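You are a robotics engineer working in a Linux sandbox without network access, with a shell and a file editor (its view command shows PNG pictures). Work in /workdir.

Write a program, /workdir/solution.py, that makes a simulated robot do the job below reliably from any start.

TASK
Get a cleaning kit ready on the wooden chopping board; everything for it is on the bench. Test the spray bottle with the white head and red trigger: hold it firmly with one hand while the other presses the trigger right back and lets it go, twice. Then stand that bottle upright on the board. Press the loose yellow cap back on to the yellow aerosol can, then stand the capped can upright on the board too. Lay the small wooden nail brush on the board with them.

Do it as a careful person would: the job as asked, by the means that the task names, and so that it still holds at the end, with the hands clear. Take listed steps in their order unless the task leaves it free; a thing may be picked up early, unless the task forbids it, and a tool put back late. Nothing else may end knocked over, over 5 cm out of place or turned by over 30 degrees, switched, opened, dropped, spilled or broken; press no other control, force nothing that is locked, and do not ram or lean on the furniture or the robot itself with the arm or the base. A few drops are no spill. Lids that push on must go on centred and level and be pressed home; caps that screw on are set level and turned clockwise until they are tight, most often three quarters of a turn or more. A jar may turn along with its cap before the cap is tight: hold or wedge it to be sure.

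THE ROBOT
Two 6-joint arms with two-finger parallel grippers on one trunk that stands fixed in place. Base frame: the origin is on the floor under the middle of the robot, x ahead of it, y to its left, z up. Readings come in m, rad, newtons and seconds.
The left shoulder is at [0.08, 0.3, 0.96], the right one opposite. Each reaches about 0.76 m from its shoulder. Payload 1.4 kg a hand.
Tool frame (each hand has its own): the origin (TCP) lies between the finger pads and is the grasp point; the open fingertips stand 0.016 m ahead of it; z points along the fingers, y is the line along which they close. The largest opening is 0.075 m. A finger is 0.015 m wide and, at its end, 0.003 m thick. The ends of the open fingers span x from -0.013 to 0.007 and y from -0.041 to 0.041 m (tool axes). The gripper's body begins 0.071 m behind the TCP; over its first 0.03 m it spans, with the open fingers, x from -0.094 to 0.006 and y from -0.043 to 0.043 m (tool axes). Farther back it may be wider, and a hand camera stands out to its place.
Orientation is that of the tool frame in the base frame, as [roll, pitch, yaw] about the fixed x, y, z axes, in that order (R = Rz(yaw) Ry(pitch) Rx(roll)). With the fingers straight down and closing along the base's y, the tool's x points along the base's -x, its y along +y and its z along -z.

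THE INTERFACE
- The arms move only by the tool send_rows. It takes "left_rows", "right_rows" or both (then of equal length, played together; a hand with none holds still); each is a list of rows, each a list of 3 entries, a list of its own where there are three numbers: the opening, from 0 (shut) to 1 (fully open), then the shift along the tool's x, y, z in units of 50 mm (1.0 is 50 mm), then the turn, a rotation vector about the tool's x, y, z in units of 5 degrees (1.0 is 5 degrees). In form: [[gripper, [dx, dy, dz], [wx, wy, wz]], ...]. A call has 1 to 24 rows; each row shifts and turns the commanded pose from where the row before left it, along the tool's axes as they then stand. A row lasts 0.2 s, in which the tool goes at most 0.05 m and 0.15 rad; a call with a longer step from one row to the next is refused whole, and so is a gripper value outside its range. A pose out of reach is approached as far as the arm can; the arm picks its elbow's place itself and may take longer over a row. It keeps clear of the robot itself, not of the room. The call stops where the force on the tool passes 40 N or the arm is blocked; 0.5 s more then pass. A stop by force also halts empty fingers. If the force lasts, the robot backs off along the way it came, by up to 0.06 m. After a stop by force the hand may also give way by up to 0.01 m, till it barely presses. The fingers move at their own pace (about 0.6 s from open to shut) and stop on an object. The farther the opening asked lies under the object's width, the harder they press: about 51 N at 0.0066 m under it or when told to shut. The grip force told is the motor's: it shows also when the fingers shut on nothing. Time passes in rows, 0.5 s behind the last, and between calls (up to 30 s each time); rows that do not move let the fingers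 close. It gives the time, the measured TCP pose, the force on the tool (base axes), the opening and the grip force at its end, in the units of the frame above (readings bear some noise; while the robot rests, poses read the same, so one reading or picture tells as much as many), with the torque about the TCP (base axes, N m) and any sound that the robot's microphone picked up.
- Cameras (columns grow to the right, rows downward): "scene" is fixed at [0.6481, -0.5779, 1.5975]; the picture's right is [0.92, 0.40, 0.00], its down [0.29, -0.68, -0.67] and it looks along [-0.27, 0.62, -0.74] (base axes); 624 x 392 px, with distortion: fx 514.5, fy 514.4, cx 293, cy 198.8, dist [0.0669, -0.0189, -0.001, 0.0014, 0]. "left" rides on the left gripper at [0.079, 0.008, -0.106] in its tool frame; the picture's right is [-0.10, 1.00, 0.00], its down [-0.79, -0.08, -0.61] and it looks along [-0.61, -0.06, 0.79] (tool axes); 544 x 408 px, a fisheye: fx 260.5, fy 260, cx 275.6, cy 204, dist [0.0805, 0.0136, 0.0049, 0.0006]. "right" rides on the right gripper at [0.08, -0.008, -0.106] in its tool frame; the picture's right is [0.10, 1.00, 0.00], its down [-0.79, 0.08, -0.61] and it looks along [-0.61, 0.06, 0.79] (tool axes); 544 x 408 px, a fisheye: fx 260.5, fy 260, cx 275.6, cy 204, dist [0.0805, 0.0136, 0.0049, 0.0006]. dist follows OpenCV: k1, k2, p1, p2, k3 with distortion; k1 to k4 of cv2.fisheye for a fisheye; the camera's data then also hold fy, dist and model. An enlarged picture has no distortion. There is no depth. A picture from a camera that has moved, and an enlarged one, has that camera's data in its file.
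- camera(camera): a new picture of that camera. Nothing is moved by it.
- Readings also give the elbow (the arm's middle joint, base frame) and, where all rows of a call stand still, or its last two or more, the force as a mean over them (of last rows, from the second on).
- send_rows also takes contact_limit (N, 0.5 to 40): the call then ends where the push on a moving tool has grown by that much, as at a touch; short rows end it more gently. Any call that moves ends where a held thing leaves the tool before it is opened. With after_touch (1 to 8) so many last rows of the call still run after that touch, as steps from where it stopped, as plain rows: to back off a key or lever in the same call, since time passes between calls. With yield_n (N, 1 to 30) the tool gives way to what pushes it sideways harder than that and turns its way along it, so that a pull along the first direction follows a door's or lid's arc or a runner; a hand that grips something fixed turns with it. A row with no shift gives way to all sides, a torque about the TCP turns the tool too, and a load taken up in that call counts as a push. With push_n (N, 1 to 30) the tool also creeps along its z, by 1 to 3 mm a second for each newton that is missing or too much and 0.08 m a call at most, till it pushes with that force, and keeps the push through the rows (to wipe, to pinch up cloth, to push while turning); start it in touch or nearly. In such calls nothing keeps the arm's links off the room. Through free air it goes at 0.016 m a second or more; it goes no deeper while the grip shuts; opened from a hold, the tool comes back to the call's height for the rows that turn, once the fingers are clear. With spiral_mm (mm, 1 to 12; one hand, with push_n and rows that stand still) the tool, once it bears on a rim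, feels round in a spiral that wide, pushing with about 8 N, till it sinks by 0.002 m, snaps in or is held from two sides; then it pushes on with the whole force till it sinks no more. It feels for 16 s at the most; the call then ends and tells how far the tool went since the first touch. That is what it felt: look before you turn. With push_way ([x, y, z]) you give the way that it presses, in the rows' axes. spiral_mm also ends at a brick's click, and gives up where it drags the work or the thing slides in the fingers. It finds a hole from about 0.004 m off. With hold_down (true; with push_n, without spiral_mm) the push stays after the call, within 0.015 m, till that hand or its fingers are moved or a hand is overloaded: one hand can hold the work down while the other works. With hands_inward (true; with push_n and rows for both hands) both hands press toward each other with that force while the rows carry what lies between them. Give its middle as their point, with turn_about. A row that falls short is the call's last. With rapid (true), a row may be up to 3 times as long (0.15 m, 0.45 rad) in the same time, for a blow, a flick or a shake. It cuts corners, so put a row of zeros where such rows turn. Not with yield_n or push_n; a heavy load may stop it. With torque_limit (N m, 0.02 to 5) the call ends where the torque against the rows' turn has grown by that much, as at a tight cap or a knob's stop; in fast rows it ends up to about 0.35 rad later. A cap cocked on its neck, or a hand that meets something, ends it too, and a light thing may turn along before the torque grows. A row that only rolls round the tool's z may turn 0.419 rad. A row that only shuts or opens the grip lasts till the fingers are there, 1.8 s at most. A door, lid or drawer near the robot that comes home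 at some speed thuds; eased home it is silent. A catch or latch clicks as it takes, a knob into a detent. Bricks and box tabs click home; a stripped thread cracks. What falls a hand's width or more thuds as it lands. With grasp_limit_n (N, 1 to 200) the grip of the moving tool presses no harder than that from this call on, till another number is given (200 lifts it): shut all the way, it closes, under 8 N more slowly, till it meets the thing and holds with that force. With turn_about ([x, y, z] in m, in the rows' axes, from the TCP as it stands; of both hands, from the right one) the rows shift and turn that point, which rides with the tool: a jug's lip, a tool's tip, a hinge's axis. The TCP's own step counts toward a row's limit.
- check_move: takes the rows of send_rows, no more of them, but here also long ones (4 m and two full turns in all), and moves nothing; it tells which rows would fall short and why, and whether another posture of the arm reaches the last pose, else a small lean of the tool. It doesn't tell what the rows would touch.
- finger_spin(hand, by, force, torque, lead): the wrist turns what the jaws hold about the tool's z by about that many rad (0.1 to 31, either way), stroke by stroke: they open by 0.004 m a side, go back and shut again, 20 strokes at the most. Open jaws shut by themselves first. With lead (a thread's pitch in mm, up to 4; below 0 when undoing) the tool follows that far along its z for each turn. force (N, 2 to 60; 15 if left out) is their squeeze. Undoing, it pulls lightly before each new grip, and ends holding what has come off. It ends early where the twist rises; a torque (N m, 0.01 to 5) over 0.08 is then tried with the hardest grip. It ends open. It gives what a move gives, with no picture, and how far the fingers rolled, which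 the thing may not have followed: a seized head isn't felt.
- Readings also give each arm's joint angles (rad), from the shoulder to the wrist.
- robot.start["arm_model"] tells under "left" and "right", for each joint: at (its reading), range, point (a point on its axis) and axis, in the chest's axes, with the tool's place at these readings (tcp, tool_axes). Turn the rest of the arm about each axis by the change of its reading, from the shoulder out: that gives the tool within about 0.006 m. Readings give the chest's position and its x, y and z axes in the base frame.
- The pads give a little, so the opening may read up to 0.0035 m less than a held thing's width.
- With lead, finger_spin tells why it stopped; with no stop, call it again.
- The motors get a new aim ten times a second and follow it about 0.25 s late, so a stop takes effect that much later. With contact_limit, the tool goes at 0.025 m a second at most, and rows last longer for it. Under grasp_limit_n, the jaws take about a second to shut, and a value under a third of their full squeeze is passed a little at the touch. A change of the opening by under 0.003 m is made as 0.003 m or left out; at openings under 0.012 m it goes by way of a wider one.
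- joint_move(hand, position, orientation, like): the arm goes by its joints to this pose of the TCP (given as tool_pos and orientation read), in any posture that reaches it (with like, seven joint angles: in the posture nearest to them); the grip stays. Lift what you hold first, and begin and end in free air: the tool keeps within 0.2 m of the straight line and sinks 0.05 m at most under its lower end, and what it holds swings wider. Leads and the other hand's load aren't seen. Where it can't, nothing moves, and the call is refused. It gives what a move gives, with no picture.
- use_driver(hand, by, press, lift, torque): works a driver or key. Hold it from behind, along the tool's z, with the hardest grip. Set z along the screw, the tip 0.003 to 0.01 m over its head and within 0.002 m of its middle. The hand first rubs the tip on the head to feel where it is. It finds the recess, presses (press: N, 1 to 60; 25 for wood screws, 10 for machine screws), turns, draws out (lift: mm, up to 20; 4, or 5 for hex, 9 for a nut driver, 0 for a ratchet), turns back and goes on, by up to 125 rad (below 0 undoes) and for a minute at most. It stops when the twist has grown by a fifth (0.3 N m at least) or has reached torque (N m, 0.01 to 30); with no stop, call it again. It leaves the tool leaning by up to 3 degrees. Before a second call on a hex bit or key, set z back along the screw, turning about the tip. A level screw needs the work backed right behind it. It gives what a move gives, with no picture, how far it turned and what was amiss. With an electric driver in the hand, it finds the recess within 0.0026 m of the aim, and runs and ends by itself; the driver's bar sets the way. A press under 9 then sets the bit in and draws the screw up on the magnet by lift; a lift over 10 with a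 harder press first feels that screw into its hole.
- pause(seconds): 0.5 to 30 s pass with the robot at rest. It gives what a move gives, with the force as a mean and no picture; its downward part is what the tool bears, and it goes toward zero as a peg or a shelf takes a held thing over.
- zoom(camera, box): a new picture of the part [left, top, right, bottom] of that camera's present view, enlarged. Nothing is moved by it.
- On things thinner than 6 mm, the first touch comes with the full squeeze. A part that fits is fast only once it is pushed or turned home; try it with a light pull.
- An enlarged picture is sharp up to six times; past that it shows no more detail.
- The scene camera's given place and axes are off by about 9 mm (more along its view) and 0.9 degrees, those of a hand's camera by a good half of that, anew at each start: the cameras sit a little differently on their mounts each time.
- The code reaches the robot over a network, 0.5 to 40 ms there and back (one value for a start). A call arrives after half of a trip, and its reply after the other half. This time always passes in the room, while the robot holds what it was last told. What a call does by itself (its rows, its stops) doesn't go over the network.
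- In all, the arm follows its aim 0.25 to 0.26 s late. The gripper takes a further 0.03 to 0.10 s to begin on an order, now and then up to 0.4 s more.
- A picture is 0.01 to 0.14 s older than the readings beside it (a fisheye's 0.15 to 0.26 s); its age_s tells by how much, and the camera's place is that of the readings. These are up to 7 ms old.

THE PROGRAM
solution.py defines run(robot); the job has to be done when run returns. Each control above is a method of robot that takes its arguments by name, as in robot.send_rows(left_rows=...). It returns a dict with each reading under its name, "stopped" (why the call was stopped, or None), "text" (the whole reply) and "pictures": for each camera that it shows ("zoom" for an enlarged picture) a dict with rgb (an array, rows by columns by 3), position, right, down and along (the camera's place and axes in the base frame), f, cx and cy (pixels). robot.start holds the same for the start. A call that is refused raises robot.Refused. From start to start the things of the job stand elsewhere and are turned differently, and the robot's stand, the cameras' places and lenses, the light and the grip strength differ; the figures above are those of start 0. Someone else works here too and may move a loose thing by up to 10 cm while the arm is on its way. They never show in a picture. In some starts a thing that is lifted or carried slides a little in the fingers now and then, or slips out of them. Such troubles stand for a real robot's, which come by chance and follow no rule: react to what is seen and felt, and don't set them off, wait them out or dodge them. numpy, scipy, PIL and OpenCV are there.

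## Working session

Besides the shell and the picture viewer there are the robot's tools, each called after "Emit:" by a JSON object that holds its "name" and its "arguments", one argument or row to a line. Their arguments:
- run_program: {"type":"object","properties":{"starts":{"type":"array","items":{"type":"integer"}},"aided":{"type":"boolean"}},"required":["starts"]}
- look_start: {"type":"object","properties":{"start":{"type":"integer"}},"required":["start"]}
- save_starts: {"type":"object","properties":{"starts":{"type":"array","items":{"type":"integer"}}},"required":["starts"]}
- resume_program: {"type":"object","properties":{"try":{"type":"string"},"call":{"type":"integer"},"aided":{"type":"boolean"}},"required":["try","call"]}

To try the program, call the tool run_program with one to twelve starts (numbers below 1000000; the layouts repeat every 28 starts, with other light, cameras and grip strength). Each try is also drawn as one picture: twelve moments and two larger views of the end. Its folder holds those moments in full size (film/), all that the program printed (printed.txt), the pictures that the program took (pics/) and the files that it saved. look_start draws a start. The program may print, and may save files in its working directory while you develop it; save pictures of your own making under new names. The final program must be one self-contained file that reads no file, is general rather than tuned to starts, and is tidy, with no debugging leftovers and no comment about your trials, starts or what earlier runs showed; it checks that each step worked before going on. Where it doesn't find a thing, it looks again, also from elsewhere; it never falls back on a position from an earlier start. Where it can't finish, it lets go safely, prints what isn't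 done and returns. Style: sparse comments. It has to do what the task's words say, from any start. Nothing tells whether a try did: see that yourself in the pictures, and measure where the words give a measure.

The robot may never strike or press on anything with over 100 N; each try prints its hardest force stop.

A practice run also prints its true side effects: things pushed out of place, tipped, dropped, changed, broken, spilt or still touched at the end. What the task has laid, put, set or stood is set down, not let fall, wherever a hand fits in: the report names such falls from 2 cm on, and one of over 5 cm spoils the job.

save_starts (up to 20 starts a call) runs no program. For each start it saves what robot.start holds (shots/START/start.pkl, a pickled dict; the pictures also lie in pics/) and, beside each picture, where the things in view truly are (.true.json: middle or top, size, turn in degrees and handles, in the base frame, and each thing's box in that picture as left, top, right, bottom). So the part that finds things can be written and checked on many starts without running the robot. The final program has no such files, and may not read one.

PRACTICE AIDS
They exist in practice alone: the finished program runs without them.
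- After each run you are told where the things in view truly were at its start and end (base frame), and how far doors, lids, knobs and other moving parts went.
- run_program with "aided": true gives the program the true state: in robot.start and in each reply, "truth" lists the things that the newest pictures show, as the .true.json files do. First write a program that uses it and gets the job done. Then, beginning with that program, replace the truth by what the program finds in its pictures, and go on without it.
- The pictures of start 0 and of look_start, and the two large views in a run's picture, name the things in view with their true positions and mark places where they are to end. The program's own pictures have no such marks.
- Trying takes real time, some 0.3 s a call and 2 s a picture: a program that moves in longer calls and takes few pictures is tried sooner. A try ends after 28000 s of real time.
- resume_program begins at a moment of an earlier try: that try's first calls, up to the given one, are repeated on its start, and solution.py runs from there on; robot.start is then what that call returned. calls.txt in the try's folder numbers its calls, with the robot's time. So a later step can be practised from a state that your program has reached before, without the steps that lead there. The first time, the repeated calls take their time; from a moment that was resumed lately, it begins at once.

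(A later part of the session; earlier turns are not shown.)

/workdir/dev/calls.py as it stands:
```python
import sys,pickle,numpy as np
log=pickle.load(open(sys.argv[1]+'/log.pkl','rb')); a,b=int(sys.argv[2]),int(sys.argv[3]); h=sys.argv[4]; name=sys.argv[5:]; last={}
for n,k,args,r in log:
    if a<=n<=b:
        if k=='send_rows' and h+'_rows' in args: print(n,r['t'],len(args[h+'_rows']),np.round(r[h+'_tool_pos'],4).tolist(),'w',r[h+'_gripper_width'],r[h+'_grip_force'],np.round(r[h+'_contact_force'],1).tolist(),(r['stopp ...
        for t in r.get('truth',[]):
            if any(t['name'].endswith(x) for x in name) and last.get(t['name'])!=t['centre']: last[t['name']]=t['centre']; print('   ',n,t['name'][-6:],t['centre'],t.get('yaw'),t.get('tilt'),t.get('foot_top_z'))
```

```bash
cd /workdir && cut -c1-170 runs/024_start92/out.txt; dev/py dev/calls.py runs/024_start92 257 322 left brush | cut -c1-130 | tail -32
```

```text
== lay the nail brush on the board 256 0
  261 put_on_board: | BOARD s0.72 n262 d1.5 m0 e[-1 0 -2] y0  (can 0.47/257 tle 0.48/332)
   !! 262 ['stopped in row 7 (left hand): the held thing left the tool; the commanded pose is now the measured one']
Trying again: the nail brush slipped out of the fingers.
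      search nail brush (0.14,) True [-0.016  0.058 -0.022] e[-3 -6 -4] y5 tilt 0/90
  272 look_for_missing<recover: | NAIL BRUSH s0.04 n100 d0.0 m64 e[-3 -6 -4] y5 tilt 0/90  (can 0.57/436 tle 0.55/274 ard 0.75/325)
  276 go<take<put_on_board:  (can 0.59/507 tle 0.58/245 ard 0.68/324)
      search nail brush (0.14,) True [-0.005 -0.002 -0.   ] e[-8 -8 -4] y11 tilt 0/90
  281 take<put_on_board: | NAIL BRUSH s0.28 n126 d0.0 m6 e[-8 -8 -4] y11 tilt 0/90  (can 0.60/424 tle 0.54/191 ard 0.73/268)
  291 take<put_on_board: | NAIL BRUSH* s0.24 n63 d0.0 m0 e[-10 -5 -6] y1 tilt 20/110  (can 0.57/295 tle 0.51/197 ard 0.47/186)
  295 put_on_board: | BOARD s0.53 n192 d2.6 m3 e[-1 2 -3] y0  (can 0.49/294 tle 0.48/311)
  300 set_down<put_on_board: | NAIL BRUSH* s0.39 n44 d0.0 m0 e[-11 -2 -8] y-0 tilt 0/91  (can 0.59/365 tle 0.49/284 ard 0.51/190)
      search nail brush (0.14,) False  e[-13 -1 -4] y0 tilt 0/90
  310 set_down<put_on_board: | NAIL BRUSH s0.32 n89 dinf m0 e[-13 -1 -4] y0 tilt 0/90  (can 0.50/386 tle 0.50/338 ard 0.64/254)
Trying again: the nail brush isn't seen well.
      search nail brush (0.14,) True [ 0.015  0.011 -0.   ] e[2 10 -4] y2 tilt 0/90
  316 look_for_missing<recover: | NAIL BRUSH s0.12 n91 d0.0 m19 e[2 10 -4] y2 tilt 0/90  (can 0.62/446 tle 0.52/238 ard 0.58/312)
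== check the kit with the hands clear 316 281.9
  322 check_kit: | BOARD s0.66 n321 d1.9 m2 e[-1 1 -2] y0  (can 0.53/489 tle 0.51/324)
DONE 322 285.3
real 87
262 237.4 8 [0.5703, 0.2314, 0.9483] w 0.0 43.1 [1.5, -0.1, 0.4] stopped in row 7 (left hand): 
    262  brush [0.558, 0.295, 0.879] 4.0 90 [0.861, 0.897]
263 238.6 3 [0.5703, 0.2315, 0.9483] w 0.0 42.7 [0.6, -0.6, 0.9] 
264 240.3 4 [0.5704, 0.2317, 0.9483] w 0.0598 0.1 [0.6, -0.1, 0.8] 
265 242.4 8 [0.5329, 0.2318, 1.0185] w 0.0598 0.1 [8.4, -0.2, 3.7] 
266 243.9 4 [0.5324, 0.232, 1.0183] w 0.0745 0.2 [2.5, 0.0, -0.9] 
267 246.8 12 [0.3319, 0.3867, 1.1338] w 0.0745 0.0 [2.6, 0.7, 4.1] 
274 252.7 7 [0.4351, 0.3683, 1.0337] w 0.0745 0.0 [-0.6, 0.5, 1.5] 
277 254.9 7 [0.4986, 0.3005, 0.9478] w 0.0745 0.1 [-1.3, 0.1, 3.0] 
282 257.5 8 [0.5501, 0.2881, 0.9011] w 0.0745 0.1 [-5.0, 0.6, 0.6] 
283 258.2 1 [0.5508, 0.2878, 0.9006] w 0.0745 0.1 [1.5, 0.3, 2.4] 
284 258.9 1 [0.5493, 0.288, 0.8994] w 0.0745 0.0 [4.3, 0.7, 0.0] 
285 260.7 4 [0.5495, 0.2885, 0.8989] w 0.0333 55.7 [2.9, 0.8, 0.1] 
    285  brush [0.561, 0.29, 0.883] 15.0 110 [0.86, 0.906]
286 261.8 3 [0.55, 0.2894, 0.8995] w 0.0333 56.0 [-0.7, 0.8, 0.7] 
    286  brush [0.562, 0.29, 0.883] 15.0 110 [0.86, 0.906]
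287 263.3 5 [0.5487, 0.2884, 0.921] w 0.0333 55.9 [-0.4, 0.5, -4.2] 
    287  brush [0.56, 0.289, 0.904] 14.0 110 [0.88, 0.927]
296 267.5 7 [0.5642, 0.2201, 0.9487] w 0.0333 56.3 [-3.9, 1.6, -1.6] 
    296  brush [0.575, 0.223, 0.933] 2.0 91 [0.915, 0.951]
301 269.6 6 [0.5636, 0.2209, 0.9185] w 0.0333 56.4 [-0.2, 0.4, 0.9] 
    301  brush [0.575, 0.223, 0.903] 1.0 91 [0.885, 0.921]
302 270.7 3 [0.5627, 0.221, 0.9166] w 0.0333 56.0 [-2.2, 1.1, -0.9] 
    302  brush [0.574, 0.224, 0.901] 1.0 91 [0.883, 0.92]
303 272.1 3 [0.5635, 0.2222, 0.9166] w 0.0333 55.9 [-4.4, 1.0, -0.7] 
    303  brush [0.575, 0.224, 0.901] 1.0 91 [0.883, 0.919]
304 273.6 4 [0.5631, 0.2212, 0.9165] w 0.0602 0.1 [-1.8, 0.5, -1.6] 
    304  brush [0.575, 0.223, 0.901] 1.0 90 [0.883, 0.919]
305 275.7 8 [0.5095, 0.2196, 0.9734] w 0.0602 0.2 [5.4, -0.1, 0.1] 
306 277.2 4 [0.5096, 0.2197, 0.9733] w 0.0749 0.1 [4.2, -0.1, -0.1] 
311 280.6 12 [0.3329, 0.3756, 1.1376] w 0.0749 0.0 [0.2, -1.3, -2.5] 
317 284.0 5 [0.3358, 0.2877, 1.135] w 0.0749 0.1 [1.8, 2.7, 2.7] 
```

View /workdir/runs/023_start88/film.png

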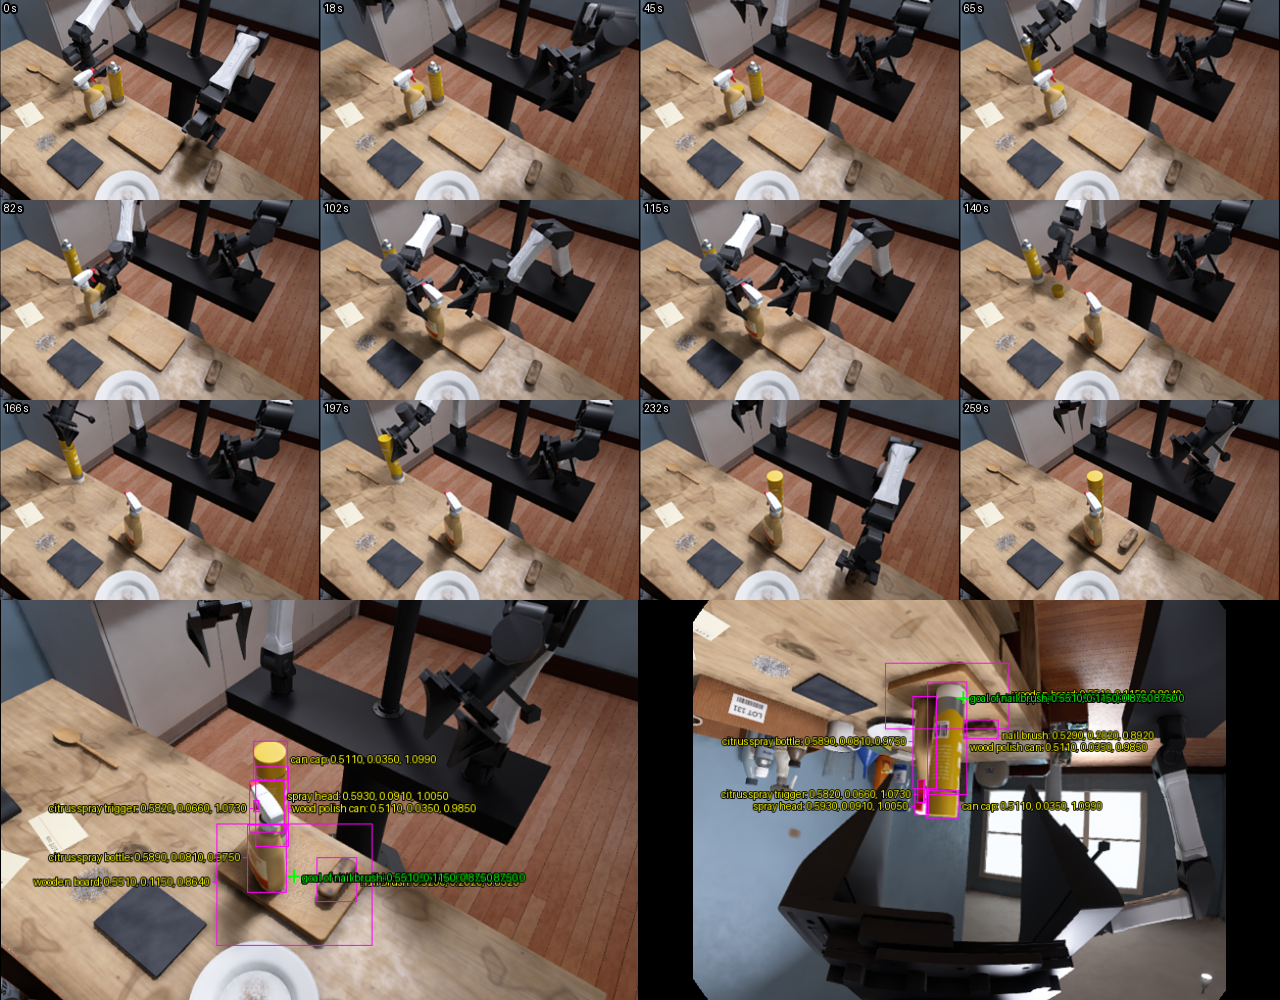

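```bash
cd /workdir && ls && wc -l src/*.py && cat src/a_core.py src/b_things.py
```

```text
data
dev
pics
runs
shots
solution.py
src
start0
tmp
  469 src/a_core.py
  126 src/b_things.py
  131 src/c_motion.py
   99 src/d_room.py
  251 src/e_eyes.py
  438 src/f_job.py
 1514 total
"""Gets the cleaning kit ready: tests the spray bottle, caps the can, and puts both and the brush on the board."""
from contextlib import suppress
from copy import copy
from itertools import product

import cv2
import numpy as np
from scipy.linalg import block_diag, eigvalsh
from scipy.ndimage import gaussian_filter, maximum_filter
from scipy.sparse import coo_matrix
from scipy.sparse.csgraph import connected_components, dijkstra
from scipy.spatial.distance import cdist
from scipy.spatial.transform import Rotation

X, Y, Z = np.eye(3)


# ---------------------------------------------------------------- geometry

def unit(v):
    return v / (np.linalg.norm(v, axis=-1, keepdims=True) + 1e-12)


def turn(vector):
    return Rotation.from_rotvec(vector).as_matrix()


def turn_vector(matrix):
    return Rotation.from_matrix(matrix).as_rotvec()


def cross_matrix(v):
    return np.cross(np.eye(3), v[..., None, :])


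def bearing(v):
    return np.degrees(np.arctan2(v[1], v[0]))


def wrap(degrees, period=360):
    return (degrees + period / 2) % period - period / 2


class Pose:
    def __init__(self, p=(0, 0, 0), R=np.eye(3)):
        self.p, self.R = np.array(p, float), np.array(R, float)

    def __matmul__(self, other):
        return Pose(self(other.p), self.R @ other.R)

    def __call__(self, points):
        return np.asarray(points) @ self.R.T + self.p

    def inverse(self):
        return Pose(-self.R.T @ self.p, self.R.T)

    def local(self, points):
        return (np.asarray(points) - self.p) @ self.R

    def moved(self, shift, rotation=(0, 0, 0)):
        return Pose(self.p + shift, turn(rotation) @ self.R)

    def back(self, distance):
        return self.moved(-distance * self.R[:, 2])

    def toward(self, other, part):
        return self.moved(part * (other.p - self.p), part * turn_vector(other.R @ self.R.T))

    def gap(self, other):
        return np.linalg.norm(other.p - self.p), np.linalg.norm(turn_vector(other.R @ self.R.T))

    @property
    def yaw(self):
        return bearing(self.R[:, 0])

    @property
    def tilt(self):
        return np.degrees(np.arccos(np.clip(self.R[2, 2], -1, 1)))


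def upright(p, yaw=0.0):
    return Pose(p, turn(Z * np.radians(yaw)))


def pointing(heading, dip, roll=0.0):
    """Tool axes for fingers that point along a heading and dip below the level (degrees)."""
    return turn(Z * np.radians(heading)) @ turn(Y * np.radians(90 + dip)) @ turn(Z * np.radians(roll))


# ---------------------------------------------------------------- arms

LINKS = np.array([[.02, 0, 0], [0, 0, .264], [-.06, 0, .245], [0, 0, .074], [0, 0, 0], [.0445, 0, .166]])
AXES = np.array([Z, Y, Y, Y, -X, Z])
LOWEST = np.array([-2.5, -1.53, .53, -1.53, -1.53, -2.05])
HIGHEST = np.array([2.5, 2.05, 3.0, 1.53, 1.53, 2.05])
STIFFNESS = np.array([80, 80, 80, 10, 10, 10.])
FRICTION = np.array([.004, .010, .011, .008, .006, .006])  # how far a moving joint trails its aim
FULL_OPENING = .075
FINGERTIP = np.array([.005, 0, .016])


def balls(*rows):
    """Rows of balls from a first to a last one (x, y, z and radius in mm), with their number."""
    return np.vstack([np.linspace(first, last, count) for first, last, count in rows]) / 1000


LINK_BALLS = [(1, balls(((0, 0, 50, 42), (0, 0, 264, 48), 5))),
              (2, balls(((-50, 0, 30, 42), (-60, 0, 245, 36), 6))),
              (3, balls(((-35, 0, 35, 34), (-60, 0, 74, 40), 2))),
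              (6, balls(((-44, 0, -168, 34), (-44, 0, -110, 33), 3))),
              (6, balls(*[((x, -36, -82, 13), (x, 36, -82, 13), 4) for x in (-6, -45, -84)])),
              (6, balls(((0, 0, -122, 9), (64, 0, -124, 11), 5)))]
FINGER_BALLS = balls(((4, 2, 13, 3), (-3, 14, -62, 12), 7), ((-3, 2, 13, 3), (-50, 8, -44, 8), 6),
                     ((-30, 14, -60, 12), (-88, 14, -64, 12), 4))


def chain(base, q):
    """Places and axes of the links, for any array of postures."""
    q = np.asarray(q)
    p, R, places, frames = base.p + np.zeros(q.shape[:-1] + (3,)), base.R, [], []
    for j, (K, link) in enumerate(zip(cross_matrix(AXES), LINKS)):
        angle = q[..., j, None, None]
        R = R @ (np.eye(3) + np.sin(angle) * K + (1 - np.cos(angle)) * (K @ K))
        places.append(p)
        frames.append(R)
        p = p + R @ link
    return places + [p], frames + [R]


def tool_pose(base, q):
    places, frames = chain(base, q)
    return Pose(places[-1], frames[-1])


def posture(base, tool):
    """Joint angles for a tool pose; out of reach, the elbow comes out straight."""
    tool = base.inverse() @ tool
    wrist = tool(-LINKS[5])
    swing = np.arctan2(wrist[1], wrist[0])
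    c, s = np.cos(swing), np.sin(swing)
    x, _, z = tool.R.T @ [[c, -s, 0], [s, c, 0], [0, 0, 1]]
    dip = np.arctan2(-z[2], z[0])
    x0 = np.array([-np.sin(dip), 0, -np.cos(dip)])
    out = np.hypot(*wrist[:2]) - LINKS[0, 0] - LINKS[3, 2] * np.cos(dip)
    up = wrist[2] + LINKS[3, 2] * np.sin(dip)
    upper, fore = np.linalg.norm(LINKS[1:3], axis=1)
    bend = np.arccos(np.clip((out ** 2 + up ** 2 - upper ** 2 - fore ** 2) / (2 * upper * fore), -1, 1))
    shoulder = np.arctan2(out, up) - np.arctan2(fore * np.sin(bend), upper + fore * np.cos(bend))
    elbow = bend - np.arctan2(LINKS[2, 0], LINKS[2, 2])
    return np.array([swing, shoulder, elbow, dip + np.pi / 2 - shoulder - elbow,
                     np.arcsin(np.clip(z[1], -1, 1)), np.arctan2(np.cross(x0, x) @ z, x0 @ x)])


def jacobian(base, q, point):
    places, frames = chain(base, q)
    axes = np.array([R @ axis for R, axis in zip(frames, AXES)])
    return np.c_[np.cross(axes, point - np.array(places[:6])), axes].T


class Arm:
    """One arm: its errors as far as they are known, its last readings, and what it holds."""

    # joint zeros, the camera's mount (shift, turn), the whole arm about its first tool position (shift, turn)
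    ERROR_SPREAD = [.005] * 3 + [.045] * 3 + [.004, .004, .008] + [.006] * 3 + [.003] * 3 + [.006] * 3

    def __init__(self, name, start):
        self.name, self.side = name, 1 if name == "left" else -1
        shoulder = np.array(start["arm_model"][name]["point"][0]) * [1, 1, 0]
        self.given_base = Pose(shoulder + np.round(start["chest position"], 2))
        self.read(start)
        self.command, self.opening = self.reading, 1.0
        self.anchor = self.reading.p
        self.anchor_by_joint = jacobian(self.given_base, posture(self.given_base, self.reading), self.anchor)[:3]
        self.play = np.zeros(6)
        self.set_errors(np.zeros(len(self.ERROR_SPREAD)))
        self.given_mount, self.pictures = Pose(), 0
        self.note_mount(View(start["pictures"][name]).given)
        self.cast = np.zeros(3, np.float32)
        self.near = self.held = self.grasp = self.gripped_at = self.taken_from = None
        self.load = 0.0

    def set_errors(self, errors):
        self.offsets, (mount_shift, mount_turn, shift, tilt) = errors[:6], errors[6:].reshape(4, 3)
        self.mount_error = Pose(mount_shift, turn(mount_turn))
        anchor = self.anchor + shift - self.anchor_by_joint @ self.offsets
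        self.base = Pose(anchor, turn(tilt)) @ Pose(-self.anchor) @ self.given_base

    def read(self, reply):
        angles = reply[f"{self.name}_orientation"]
        self.reading = Pose(reply[f"{self.name}_tool_pos"], Rotation.from_euler("xyz", angles).as_matrix())
        self.width = reply[f"{self.name}_gripper_width"]

    def hold(self, thing):
        """Shutting, the fingers centre a thing and turn its flat sides to their own."""
        grasp = self.pose.inverse() @ thing.pose
        if thing.period:
            grasp = Pose(R=turn(np.cross(grasp.R[:, 1], Y) * np.sign(grasp.R[1, 1]))) @ grasp
        self.grasp = grasp.moved(-Y * grasp(grasp.inverse().p * Z))
        self.held, self.gripped_at, self.taken_from = thing, self.grasp.inverse().p, thing.pose

    def bringing(self, place):
        return place @ self.grasp.inverse()

    def check_hold(self):
        thing = self.held
        if thing:
            thing.pose = self.pose @ self.grasp
            if self.width < thing.width - .012:
                self.held, self.load, self.command, thing.blur = None, 0.0, self.reading, thing.tumble
                raise Unfinished(f"the {thing.name} slipped out of the fingers")

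    def note_mount(self, camera):
        self.pictures += 1
        self.given_mount = self.given_mount.toward(self.reading.inverse() @ camera, 1 / self.pictures)

    def forward(self, q):
        return tool_pose(self.base, q)

    def posture(self, pose):
        return posture(self.base, pose)

    def slack(self, q):
        """How far the nearest joint stays from its end; below zero the posture is out of reach."""
        return np.minimum(q - self.offsets - LOWEST, HIGHEST + self.offsets - q).min(axis=-1)

    def aim_for(self, q):
        return tool_pose(self.given_base, np.clip(q - self.offsets - self.play, LOWEST, HIGHEST))

    @property
    def aimed(self):
        return posture(self.given_base, self.command) + self.offsets + self.play

    @property
    def q(self):
        return posture(self.given_base, self.reading) + self.offsets + self.play

    @property
    def pose(self):
        return self.forward(self.q)

    @property
    def mount(self):
        return self.given_mount @ self.mount_error

    def solids(self, q, width, loaded=False):
        """The arm as groups of balls: their centres and their radii."""
        places, frames = chain(self.base, q)
        groups = LINK_BALLS + [(6, (FINGER_BALLS + [0, width / 2, 0, 0]) * [1, side, 1, 1]) for side in (1, -1)]
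        groups.append((6, np.array([[*self.mount(-.014 * Z), .022]])))
        if loaded and self.held:
            groups.append((6, np.pad(self.grasp(self.held.shell), ((0, 0), (0, 1)))))
        return [(places[link][..., None, :] + group[:, :3] @ frames[link].mT, group[:, 3]) for link, group in groups]

    def balls(self, q, width=None, loaded=True):
        centres, radii = zip(*self.solids(q, self.width if width is None else width, loaded))
        return np.concatenate(centres, axis=-2), np.concatenate(radii)

    def give(self, q):
        """How far the soft joints must be aimed past q for each newton of load."""
        point = self.grasp(self.held.middle) if self.held else FINGERTIP
        return jacobian(self.base, q, self.forward(q)(point))[2] / STIFFNESS

    def lean(self, q):
        return self.load * self.give(q)

    @property
    def lead(self):
        return self.aimed - self.q - self.lean(self.q)

    def reckon(self, wanted):
        """Rows only shift the command, and its sum drifts; how a move has missed its end tells which way."""
        miss = self.pose.gap(self.forward(wanted))[0]
        self.command = self.aim_for(self.aimed + (self.q - wanted) * .6 / max(1, miss / .01))


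# ---------------------------------------------------------------- cameras

class View:
    """A picture, with the lens and the best known pose of its camera."""

    doubt = .004

    def __init__(self, picture, arm=None):
        self.rgb, self.arm = np.ascontiguousarray(picture["rgb"]), arm
        axes = np.array([picture["right"], picture["down"], picture["along"]]).T
        self.given = self.pose = Pose(picture["position"], Rotation.from_matrix(axes).as_matrix())
        self.f = np.array([picture["f"], picture.get("fy", picture["f"])])
        self.centre = np.array([picture["cx"], picture["cy"]])
        self.fisheye = picture.get("model") == "fisheye"
        self.dist = np.array(picture.get("dist", np.zeros(5)), float)
        self.size = np.array(self.rgb.shape[1::-1])
        self.play = np.zeros(6)

    def update(self):
        """Places a hand's camera by the arm's errors; gives how its pose changes with them."""
        arm = self.arm
        q = posture(arm.given_base, self.given @ arm.given_mount.inverse()) + arm.offsets + self.play
        self.pose = arm.forward(q) @ arm.mount
        by_play = jacobian(arm.base, q, self.pose.p)
        by_error = np.c_[by_play, block_diag(self.pose.R, self.pose.R), np.eye(6)]
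        by_error[:3, :6] -= arm.anchor_by_joint
        by_error[:3, -3:] = cross_matrix(arm.anchor - self.pose.p)
        return by_play, by_error

    def pinned(self, shift):
        view = copy(self)
        view.pose, view.doubt = self.pose.moved(-shift), 0.0
        return view

    def project(self, points):
        x, y, z = np.moveaxis(self.pose.local(points), -1, 0)
        k = self.dist
        if self.fisheye:
            r = np.hypot(x, y) + 1e-12
            angle = np.minimum(np.arctan2(r, z), 1.7)
            scale = angle * np.polyval([*k[::-1], 1], angle ** 2) / r
            u, v = x * scale, y * scale
        else:
            x, y = x / np.maximum(z, .005), y / np.maximum(z, .005)
            r2 = np.minimum(x * x + y * y, 1)
            scale = 1 + r2 * (k[0] + r2 * (k[1] + r2 * k[4]))
            u = x * scale + 2 * k[2] * x * y + k[3] * (r2 + 2 * x * x)
            v = y * scale + 2 * k[3] * x * y + k[2] * (r2 + 2 * y * y)
        return np.stack([u, v], axis=-1) * self.f + self.centre

    def rays(self, pixels):
        """Lines of sight in the camera's own axes."""
        undistort = cv2.fisheye.undistortPoints if self.fisheye else cv2.undistortPoints
        flat = undistort(((pixels - self.centre) / self.f)[:, None], np.eye(3), self.dist)[:, 0]
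        return unit(np.c_[flat, np.ones(len(flat))])

    def find_features(self):
        grey = cv2.cvtColor(self.rgb, cv2.COLOR_RGB2GRAY)
        gripper = cv2.morphologyEx(np.uint8(self.rgb.max(axis=2) < 70), cv2.MORPH_OPEN, np.ones((5, 5)))
        gripper[:int(.4 * len(gripper))] = 0
        keys, marks = cv2.SIFT_create(1300, contrastThreshold=.012).detectAndCompute(
            grey, 1 - cv2.dilate(gripper, np.ones((13, 13))))
        if len(keys) < 2:
            keys, marks = [cv2.KeyPoint(*self.centre, 1)] * 2, np.ones((2, 128), np.float32)
        self.pixels = np.array([key.pt for key in keys]) - .25
        self.marks = np.sqrt(marks / marks.sum(axis=1, keepdims=True))
        self.sights = self.rays(self.pixels)


def best_pairs(likeness):
    j = likeness.argmax(axis=1)
    i = np.arange(len(j))
    second, first = np.partition(likeness, -2, axis=1)[:, -2:].T
    keep = (likeness.argmax(axis=0)[j] == i) & (1 - first < .64 * (1 - second)) & (first > .85)
    return i[keep], j[keep]


def match(a, b):
    likeness = a.marks @ b.marks.T
    planes = unit(np.cross(a.sights @ a.pose.R.T, b.pose.p - a.pose.p))
    likeness[np.abs(np.float32(planes) @ np.float32(b.pose.R @ b.sights.T)) > .25] = 0
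    i, j = best_pairs(likeness)
    keep = np.linalg.norm(a.pixels[i] - b.pixels[j], axis=1) > 2
    i, j = i[keep], j[keep]
    if len(i) >= 15:
        _, keep = cv2.findEssentialMat(a.sights[i, :2] / a.sights[i, 2:], b.sights[j, :2] / b.sights[j, 2:],
                                       np.eye(3), cv2.USAC_ACCURATE, .999, .005)
        if keep is not None and keep.sum() >= 15:
            return i[keep[:, 0] > 0], j[keep[:, 0] > 0]
    return i[:0], j[:0]


def sight_errors(points, places, axes, sights, f):
    """Misses in pixels, and how they change with the points and with the cameras' poses."""
    across = unit(np.cross(sights, Y))
    basis = f * np.stack([across, np.cross(sights, across)], axis=1) @ np.swapaxes(axes, -1, -2)
    depth = np.linalg.norm(points - places, axis=1)
    way = unit(points - places)
    miss = basis @ way[..., None]
    by_point = (basis - miss * way[:, None]) / depth[:, None, None]
    return miss, by_point, np.concatenate([-by_point, basis @ cross_matrix(way)], axis=2), depth


def sum_by(index, values, shape):
    total = np.zeros(shape + values.shape[1:])
    np.add.at(total, index, values)
    return total


class Landmarks:
    """Points of the room seen by both hands. Adjusting them calibrates the joints and the cameras' mounts."""

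    PLAY_SPREAD = np.full(6, .003)

    def __init__(self, views, arms):
        for view in views:
            view.find_features()
        first = np.cumsum([0] + [len(view.pixels) for view in views])
        links = np.hstack([np.array(match(views[a], views[b])) + first[[a, b], None]
                           for a in range(len(views)) for b in range(a)])
        labels = connected_components(coo_matrix((np.ones(links.shape[1]), links), (first[-1],) * 2), False)[1]
        used = np.bincount(labels)[labels] > 1
        if used.sum() < 300:
            raise Unfinished("too few landmarks to calibrate the arms by")
        seer = np.repeat(np.arange(len(views)), np.diff(first))[used]
        point = np.unique(labels[used], return_inverse=True)[1]
        points, miss, spread = self.adjust(views, arms, seer, point, np.vstack([v.sights for v in views])[used])
        sure = (np.bincount(point, miss < 1) >= 3) & (spread < .03)
        kept = sure[point] & (miss < 1)
        self.points, self.marks = points[point[kept]], np.vstack([v.marks for v in views])[used][kept]
        self.cloud = points[sure & (spread < .005)]

    def adjust(self, views, arms, seer, point, sights):
        n, m, k = point.max() + 1, len(views), len(Arm.ERROR_SPREAD)
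        spread = np.r_[Arm.ERROR_SPREAD * 2, np.tile(self.PLAY_SPREAD, m)]
        errors, points = np.zeros(len(spread)), None
        for step in range(28):
            by_error = np.zeros((m, 6, len(errors)))
            for i, view in enumerate(views):
                of_arm, own = k * arms.index(view.arm) + np.arange(k), 2 * k + 6 * i + np.arange(6)
                view.arm.set_errors(errors[of_arm])
                view.play = errors[own]
                by_error[i][:, own], by_error[i][:, of_arm] = view.update()
            by_error = by_error.reshape(6 * m, -1)
            places, axes = np.array([v.pose.p for v in views])[seer], np.array([v.pose.R for v in views])[seer]
            if points is None:
                way = axes @ sights[..., None]
                off_line = np.eye(3) - .997 * way @ way.mT
                points = np.linalg.solve(sum_by(point, off_line, (n,)),
                                         sum_by(point, off_line @ (places[..., None] + .7 * way), (n,)))[..., 0]
            miss, by_point, by_pose, depth = sight_errors(points[point], places, axes, sights, views[0].f[0])
            scale = max(.7, 25 * .75 ** step)
            weight = 3 / (scale ** 2 + miss.mT @ miss)
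            damping = 2 * np.eye(3) / depth[:, None, None] ** 2
            point_cov = np.linalg.inv(sum_by(point, weight * by_point.mT @ by_point + damping, (n,)))
            point_slope = sum_by(point, weight * by_point.mT @ miss, (n,))
            coupling = sum_by((point, seer), weight * by_pose.mT @ by_point, (n, m)).reshape(n, 6 * m, 3)
            gain = coupling @ point_cov
            curve = block_diag(*sum_by(seer, weight * by_pose.mT @ by_pose, (m,)))
            curve -= np.tensordot(gain, coupling, ([0, 2], [0, 2]))
            slope = sum_by(seer, weight * by_pose.mT @ miss, (m,)).ravel() - (gain @ point_slope).sum(axis=0)[:, 0]
            change = -np.linalg.solve(by_error.T @ curve @ by_error + np.diag(spread ** -2),
                                      by_error.T @ slope + errors / spread ** 2)
            shift = -(point_cov @ (point_slope + coupling.mT @ (by_error @ change)[:, None]))[..., 0]
            errors = errors + change
            points += shift / np.maximum(1, np.linalg.norm(shift, axis=1, keepdims=True) / .2)
        return points, np.linalg.norm(miss[..., 0], axis=1), np.sqrt(np.trace(point_cov, axis1=1, axis2=2))

    def locate(self, view):
        """Corrects a new view for the joints' play."""
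        view.update()
        view.find_features()
        expected = unit(view.pose.local(self.points))
        ahead = np.flatnonzero(expected[:, 2] > .4)
        if len(ahead) < 20:
            return
        likeness = view.marks @ self.marks[ahead].T
        likeness[np.float32(view.sights) @ np.float32(expected[ahead].T) < np.cos(.03)] = 0
        i = np.flatnonzero(likeness.max(axis=1) > .9)
        points = self.points[ahead[likeness[i].argmax(axis=1)]]
        if len(i) < 15:
            return
        for scale in (4, 2, 1, 1, .8, .8):
            by_play, _ = view.update()
            miss, _, by_pose, _ = sight_errors(points, view.pose.p, view.pose.R, view.sights[i], view.f[0])
            J, weight = by_pose @ by_play, 1 / (scale ** 2 + miss.mT @ miss)
            view.play = view.play - np.linalg.solve(
                (weight * J.mT @ J).sum(axis=0) + np.diag(self.PLAY_SPREAD ** -2),
                (weight * J.mT @ miss).sum(axis=0)[:, 0] + view.play / self.PLAY_SPREAD ** 2)
        view.update()


class Unfinished(Exception):
    """A step can't be done."""


# ---------------------------------------------------------------- things

BOARD_TOP = .022
CAP_SEAT = .204

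# How strongly a colour shows: weights of log red, green and blue, and the least and the most that counts.
COLOURS = {"yellow": ([-1.5, 3, -1.5], .15, .7), "red": ([2, -3, 1], .2, 1), "tan": ([1, 0, -1], -.3, .3),
           "white": ([.4, 0, .6], 0, 20), "brown": ([2, -2.5, -.7], -20, 0), "wood": ([4, 0, -4], -9, 9),
           "planed": ([5, 0, -2.5], 0, 20), "any": ([0, 0, 0], 0, 0)}
BENCH_HUE = [.13, 0, -.19]
TELLING = ("yellow", "red", "tan", "brown")


def outside(a, b):
    return np.hypot(np.maximum(a, 0), np.maximum(b, 0)) + np.minimum(np.maximum(a, b), 0)


class Part:
    """A solid given by its level sections: height, least x, greatest x and half width, in mm."""

    def __init__(self, colour, roundness, *sections, ends=(1, 1), top="any"):
        self.colour, self.top, self.roundness = colour, top, roundness
        self.z, low, high, wide = np.array(sections, float).T / 1000
        self.sections = (low + high) / 2, (high - low) / 2, wide
        angles = (np.arange(96) + .5) * np.pi / 48
        ring = np.array([(1 - roundness) * np.sign(v) + roundness * v for v in (np.cos(angles), np.sin(angles))])
        lengths = np.hypot(*(ring - np.roll(ring, 1, axis=1)) * [[self.sections[1].max()], [wide.max()]])
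        spaced = np.linspace(0, lengths.sum(), int(np.clip(lengths.sum() / .004, 16, 120)), endpoint=False)
        u, v = (np.interp(spaced, np.cumsum(lengths), side, period=lengths.sum()) for side in ring)
        z = np.unique(np.hstack([np.linspace(a, b, int((b - a) / .004) + 2) for a, b in zip(self.z, self.z[1:])]))
        x, long, wide = self.section(z[:, None])
        self.rings = rings = np.stack(np.broadcast_arrays(x + long * u, wide * v, z[:, None]), axis=-1)

        along = np.roll(rings, -1, axis=1) - rings
        sides = unit(np.cross(along[1:] + along[:-1], np.diff(rings + along / 2, axis=0)))
        faces = np.concatenate([sides[:1], sides, sides[-1:]])
        faces[0], faces[-1] = -Z if ends[0] else faces[0], Z if ends[1] else faces[-1]
        self.edges = np.concatenate([rings + along / 2, (rings[1:] + rings[:-1]) / 2]).reshape(-1, 3)
        self.faces = np.concatenate([faces[:-1], sides, faces[1:], np.roll(sides, 1, axis=1)]).reshape(2, -1, 3)

    def section(self, z):
        return [np.interp(z, self.z, values) for values in self.sections]

    def level_distance(self, x, y, z):
        middle, long, wide = self.section(z)
        corner = self.roundness * np.minimum(long, wide)
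        return outside(np.abs(x - middle) - long + corner, np.abs(y) - wide + corner) - corner

    def distance(self, points):
        x, y, z = np.moveaxis(points, -1, 0)
        return outside(self.level_distance(x, y, z), np.maximum(self.z[0] - z, z - self.z[-1]))

    def outline(self, eye):
        """Points on the silhouette and on creases as an eye sees them, their normals and the colours inside."""
        away = (self.faces * (self.edges - eye)).sum(axis=2)
        silhouette = away[0] * away[1] < 0
        sharp = self.faces.prod(axis=0).sum(axis=1) < .3
        on_top = (self.faces[1, :, 2] == 1) & (away[1] < 0)
        far_rim = sharp & on_top & (self.roundness == 1)
        on = np.where(silhouette, ~far_rim, sharp & (away[0] < 0))
        normals = (self.faces[0].T * away[1] - self.faces[1].T * away[0]) * np.sign(away[1])
        return self.edges[on], unit(normals.T[on]), np.where(silhouette & ~on_top, self.colour, self.top)[on]


class Thing:
    """Its origin is the middle of its foot; it looks the same after a turn by its period."""

    def __init__(self, name, parts, period, middle=0.0, weight=0.0, width=0.0, squeeze=200, leeway=.012, tumble=0.0):
        self.name, self.period, self.middle, self.flat = name, period, middle * Z, not middle
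        self.weight, self.width, self.squeeze, self.leeway = weight, width, squeeze, leeway
        self.opening = min(width + .025, FULL_OPENING)
        self.pose, self.seen_at, self.doubt = None, None, np.inf
        self.tumble, self.blur = tumble, 0.0  # once dropped, it may lie on any side and is placed only roughly
        self.build(parts)

    def build(self, parts):
        self.parts = parts
        self.shell = np.vstack([part.rings[[*range(0, len(part.rings) - 1, 8), -1], ::4].reshape(-1, 3)
                                for part in parts])

    def distance(self, points, pose=None):
        local = (pose or self.pose).local(points)
        distance = np.linalg.norm(local - np.clip(local, self.shell.min(axis=0), self.shell.max(axis=0)), axis=-1)
        near = distance < .05
        distance[near] = np.min([part.distance(local[near]) for part in self.parts], axis=0)
        return distance

    def outline(self, pose, eye):
        """The unhidden edges for an eye: points, outward normals, and the colours inside."""
        eye = pose.local(eye)
        points, normals, colours = map(np.concatenate, zip(*[part.outline(eye) for part in self.parts if part.colour]))
        gaps = self.distance(points + np.geomspace(.001, .1, 12)[:, None, None] * unit(eye - points), Pose())
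        seen = gaps.min(axis=0) > np.minimum(gaps[0], 0) - .0015
        return pose(points[seen]), normals[seen] @ pose.R.T, colours[seen]


def turned(colour, *profile, **options):
    return Part(colour, 1, *[(z, -radius, radius, radius) for z, radius in profile], **options)


BOTTLE = [Part("any", .8, (0, -43, 43, 24), (5, -45, 45, 26.5), (88, -45, 45, 26.5), (104, -41, 42.5, 25), ends=(1, 0)),
          Part("tan", .8, (104, -41, 42.5, 25), (118, -31.5, 40, 23), (128, -22.5, 36.5, 21.5), (138, -14, 34.5, 20),
               (148, -7, 34.5, 18.5), (158, -1, 38, 17.5), (173, 7, 43, 16), (180, 12, 37.5, 14), ends=(0, 0)),
          Part("white", 1, (184, 10, 41, 16), (202, 10, 41, 16)),
          Part("white", .4, (216, -14, 57, 11.5), (222, -18, 59, 13), (236, -16, 56, 11.5), (240.5, -2, 52, 9.5)),
          Part("red", .3, (219.5, -30, -19, 8), (235, -30, -19, 8)),
          Part("red", .3, (173, -27, -19.5, 6), (197, -19, -10, 7.5), (216, -15, -3, 7.5), ends=(1, 0))]
CAN = [turned("any", (0, 27), (4, 27.5), ends=(1, 0)), turned("white", (4, 27.5), (31.5, 27.5)),
       turned("any", (31.5, 27.5), (62, 27.5), ends=(0, 0)), turned("yellow", (62, 26.7), (199, 26.7), ends=(0, 1)),
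       turned("any", (199, 28), (202.5, 28), (203, 24.5), (212, 21), (218, 13.5), ends=(0, 0)),
       turned("white", (223, 8), (233.5, 8))]
CAP = [turned("yellow", (1, 27.5), (39.5, 27.3))]
CAPPED_CAN = CAN[:4] + [turned("yellow", (204, 27.2), (243, 27))]
BRUSH = [Part(None, .3, (0, -43, 43, 14), (14, -43, 43, 14)),
         Part("brown", .35, (14, -46, 46, 17), (16, -47, 47, 17.5), (30, -47, 47, 17.5), (34, -44, 44, 14), top="brown")]
BOARD = [Part("wood", .12, (1, -129.5, 129.5, 89.5), (21, -129.5, 129.5, 89.5), top="planed")]


def make_things():
    return (Thing("can", CAN, 0, middle=.1, weight=3.7, width=.055, leeway=.03),
            Thing("spray bottle", BOTTLE, 360, middle=.07, weight=2, width=.053, squeeze=30),
            Thing("cap", CAP, 0, middle=.02, weight=.1, width=.055, squeeze=15, leeway=.009),
            Thing("nail brush", BRUSH, 180, middle=.02, weight=.4, width=.035, tumble=.012),
            Thing("board", BOARD, 180))
```

```bash
cd /workdir && cat src/c_motion.py src/d_room.py
```

```text
# ---------------------------------------------------------------- moving

SURVEY = [(.30, .30, .98, 0, 78, 0), (.30, .44, 1.03, 40, 45, 0), (.34, .50, 1.10, 10, 15, 0),
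          (.36, .42, 1.17, 20, 42, 0), (.33, .30, 1.16, 0, 54, 45), (.52, .32, 1.22, 35, 22, 0),
          (.45, .27, 1.19, 22, 45, -35), (.40, .18, 1.18, 20, 50, 0), (.36, .12, 1.19, 0, 25, 0),
          (.29, .13, 1.07, -5, 48, 0), (.29, .27, 1.13, 18, 54, 0)]


class Body:
    """Moves the arms in true coordinates and takes their pictures."""

    def __init__(self, robot):
        self.robot = robot
        self.arms = self.left, self.right = [Arm(name, robot.start) for name in ("left", "right")]
        self.landmarks = None
        self.heard = ""

    def send(self, aims, rest=0, **options):
        """Plays commanded poses, {arm: poses}; tells why it was stopped, if it was."""
        count = max(map(len, aims.values())) + rest
        aims = {arm: (poses + (poses[-1:] or [arm.command]) * count)[:count] for arm, poses in aims.items()}
        for first in range(0, count, 24):
            ways = {arm: [arm.command] + poses[first:first + 24] for arm, poses in aims.items()}
            rows = {f"{arm.name}_rows": [[arm.opening, (a.local(b.p) / .05).tolist(),
                                          (np.degrees(turn_vector(a.R.T @ b.R)) / 5).tolist()]
                                         for a, b in zip(way, way[1:])] for arm, way in ways.items()}
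            reply = self.robot.send_rows(**rows, **options)
            self.heard += reply["text"]
            before = {arm: arm.reading for arm in self.arms}
            for arm in self.arms:
                arm.read(reply)
            for arm, way in ways.items():
                arm.command = way[-1]
                if reply["stopped"] and arm.load < 0:
                    arm.command, arm.load = before[arm], 0.0
                elif reply["stopped"] or f"{arm.name} hand out of reach" in reply["text"]:
                    arm.command = arm.aim_for(arm.q + arm.lean(arm.q))
            for arm in self.arms:
                arm.check_hold()
            if reply["stopped"]:
                return reply["stopped"]
        return None

    def line(self, arm, start, goal):
        distance, angle = start.gap(goal)
        count = int(max(distance / .01, angle / .05)) + 2
        return np.array([arm.posture(start.toward(goal, part)) for part in np.linspace(0, 1, count)])

    def aims_along(self, arm, path, speed):
        """Commanded poses that take an arm through these postures, allowing for load and friction."""
        poses = [arm.forward(q) for q in path]
        steps = np.array([a.gap(b) for a, b in zip(poses, poses[1:])]) / [.2 * speed, min(.09, .9 * speed)]
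        time = np.r_[0, np.cumsum(steps.max(axis=1) + 1e-6)]
        part = np.linspace(0, 1, int(time[-1]) + 3)
        eased = time[-1] * (part - .45 * np.sin(2 * np.pi * part) / (2 * np.pi))
        qs = np.array([np.interp(eased, time, joint) for joint in path.T]).T
        aims, lead = [], np.clip(arm.lead, -FRICTION, FRICTION)
        take_up = np.minimum(.5 * np.ptp(qs, axis=0) / FRICTION, 4)
        for before, q in zip(qs, qs[1:]):
            lead = np.clip(lead + take_up * (q - before), -FRICTION, FRICTION)
            aims += steps_to(aims[-1] if aims else arm.command, arm.aim_for(q + lead + arm.lean(q)))
        return aims

    def follow(self, paths, speed=.15, rest=0):
        stopped = self.send({arm: self.aims_along(arm, path, speed) for arm, path in paths.items()}, rest)
        if not stopped:
            for arm, path in paths.items():
                arm.reckon(path[-1])
        return stopped

    def straight(self, arm, *goals, speed=.06, rest=0):
        path = np.vstack([self.line(arm, a, b) for a, b in zip((arm.pose, *goals), goals)])
        return self.follow({arm: path}, speed, rest)

    def settle(self, arm, goal, within, tries=3):
        wanted = arm.posture(goal)
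        for _ in range(tries):
            distance, angle = arm.pose.gap(goal)
            if distance < within and angle < 10 * within:
                break
            error = wanted - arm.q
            take_up = np.sign(error) * np.maximum(.6 * FRICTION - np.sign(error) * arm.lead, 0) * (np.abs(error) > .002)
            self.send({arm: steps_to(arm.command, arm.aim_for(arm.aimed + error + take_up))})

    def bear(self, arm, load, q=None, rows=3, rest=0):
        """Changes the upward force at the tool without moving it; below zero it presses down."""
        q = arm.q if q is None else q
        start, arm.load = arm.aimed, load
        return self.send({arm: [arm.aim_for(aim) for aim in np.linspace(start, q + arm.lean(q), rows + 1)[1:]]}, rest)

    def grip(self, arm, width, force=200):
        arm.opening = float(np.clip(width / FULL_OPENING, 0, 1))
        self.send({arm: []}, rest=4, grasp_limit_n=force)

    def look(self, arm):
        view = View(self.robot.camera(camera=arm.name)["pictures"][arm.name], arm)
        if self.landmarks:
            self.landmarks.locate(view)
            arm.play = view.play
        else:
            arm.note_mount(view.given)
        view.solids = [group for each in self.arms for group in each.solids(each.q, each.width)]
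        return view

    def enlarge(self, view, points, border=12):
        pixels = view.project(points)
        low, high = np.clip([pixels.min(axis=0) - border, pixels.max(axis=0) + border], 0, view.size)
        if (high - low).min() < border or (high - low).max() > 250:
            return view
        reply = self.robot.zoom(camera=view.arm.name, box=[int(v) for v in (*low, *high)])
        close = View(reply["pictures"]["zoom"], view.arm)
        close.pose, close.solids = view.pose, view.solids
        return close

    def survey(self):
        views = []
        for x, y, z, inward, dip, roll in SURVEY:
            self.follow({arm: self.line(arm, arm.pose, Pose([x, arm.side * y, z],
                                                            pointing(-arm.side * inward, dip, -arm.side * roll)))
                         for arm in self.arms}, rest=1)
            views += [self.look(arm) for arm in self.arms]
        self.landmarks = Landmarks(views, self.arms)
        return views


def steps_to(start, goal):
    distance, angle = start.gap(goal)
    count = int(max(distance / .048, angle / .145)) + 1
    return [start.toward(goal, (i + 1) / count) for i in range(count)]


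# ---------------------------------------------------------------- finding ways

def between(a, b, step=.025):
    return np.linspace(a, b, int(np.abs((b - a) * [1, 1, 1, .6, .5, .3]).max() / step) + 2)


class Room:
    """What the arms have to keep clear of."""

    MARGIN = .018

    def __init__(self, arms, things):
        self.arms, self.things, self.bench = arms, things, None
        self.random = np.random.default_rng(0)

    def holder(self, thing):
        return next((arm for arm in self.arms if arm.held is thing), None)

    def resting(self, points):
        """The points of the bench or the board below these."""
        board, height = self.things[-1], np.full(points.shape[:-1], self.bench)
        if board.pose:
            x, y, _ = np.moveaxis(board.pose.local(points), -1, 0)
            height += BOARD_TOP * (board.parts[0].level_distance(x, y, 0) < 0)
        return np.concatenate([points[..., :2], height[..., None]], axis=-1)

    def clearances(self, arm, path, width=None, ignore=()):
        """The gap to each obstacle (rows) at each posture (columns)."""
        centres, radii = arm.balls(np.atleast_2d(path), width)
        gaps = [centres[..., 2] - self.bench]
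        gaps += [thing.distance(centres) for thing in self.things if thing.pose and thing not in (arm.held, *ignore)]
        for other in self.arms:
            if other not in (arm, *ignore):
                others, sizes = other.balls(other.q)
                apart = cdist(centres.reshape(-1, 3), others[sizes > 0]) - sizes[sizes > 0]
                gaps.append(apart.min(axis=1).reshape(centres.shape[:2]) - .02)
        own = np.hypot(*(centres[:, 11:, :2] - arm.base.p[:2]).T).T - radii[11:] - .08
        return np.vstack([(np.array(gaps) - radii).min(axis=2), own.min(axis=1)])

    def route(self, arm, goal):
        """A free way for the tool to a pose, as postures; a load is kept upright and low."""
        start = arm.pose
        ends = np.array([arm.posture(start), arm.posture(goal)])
        at_ends = self.clearances(arm, ends)
        if arm.slack(ends[1]) < 0 or at_ends[:, 1].min() < -.012:
            return None

        def free(path):
            away = cdist([start.p, goal.p], chain(arm.base, path)[0][-1])
            wanted = np.minimum(self.MARGIN, (at_ends[:, :, None] - .002 + .15 * away).min(axis=1))
            return (self.clearances(arm, path) > wanted).all(axis=0)

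        def apart(a, b):
            return cdist(chain(arm.base, a)[0][-1], chain(arm.base, b)[0][-1]) + .06 * cdist(a, b)

        def search(nodes, stride, linked=False):
            z = chain(arm.base, nodes)[0][-1][:, 2]
            height, length = np.maximum(z - z[[0, -1]].min(), 0) * (12 if arm.held else 0), apart(nodes, nodes) + .005
            cost = length * (1 + length / stride) * (1 + height + height[:, None])
            proven = np.abs(np.subtract(*np.indices(cost.shape))) == linked
            for _ in range(150):
                after = dijkstra(cost, indices=len(nodes) - 1, return_predecessors=True)[1]
                if after[0] < 0:
                    break
                way = [0]
                while after[way[-1]] >= 0:
                    way.append(after[way[-1]])
                for a, b in [edge for edge in zip(way, way[1:]) if not proven[edge]]:
                    path = between(nodes[a], nodes[b])
                    blocked = path[~free(path)]
                    proven[a, b] = proven[b, a] = not len(blocked)
                    if len(blocked):
                        away = apart(nodes, blocked[[len(blocked) // 2]])
                        cost[(away + away.T < length - .004) & ~proven] = cost[a, b] = cost[b, a] = 0
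                if proven[way[:-1], way[1:]].all():
                    return nodes[way]
            return None

        for count in (0, 300, 600, 1000):
            nodes = np.array([ends[0], *(arm.posture(self.waypoint(arm, start, goal)) for _ in range(count)), ends[1]])
            usable = (arm.slack(nodes) > .02) & free(nodes)
            usable[[0, -1]] = True
            way = search(nodes[usable], .05)
            if way is not None:
                way = search(way, np.inf, linked=True)
                return np.vstack([between(a, b) for a, b in zip(way, way[1:])])
        return None

    def waypoint(self, arm, start, goal):
        normal = self.random.normal
        part, height, spread = np.clip(self.random.uniform(-.15, 1.15, 3), 0, 1)
        pose = start.toward(goal, part)
        pose.p[2] = start.toward(goal, height).p[2]
        shift, tipped = normal([-.03, 0, .05], [.09, .07, .1]), pose.R[:, 1] * normal(0, .3)
        if arm.held:
            shift[2], tipped = shift[2] * self.random.random() ** 2, 0
        return pose.moved(spread * shift, spread * (tipped + Z * normal(0, .3)))
```

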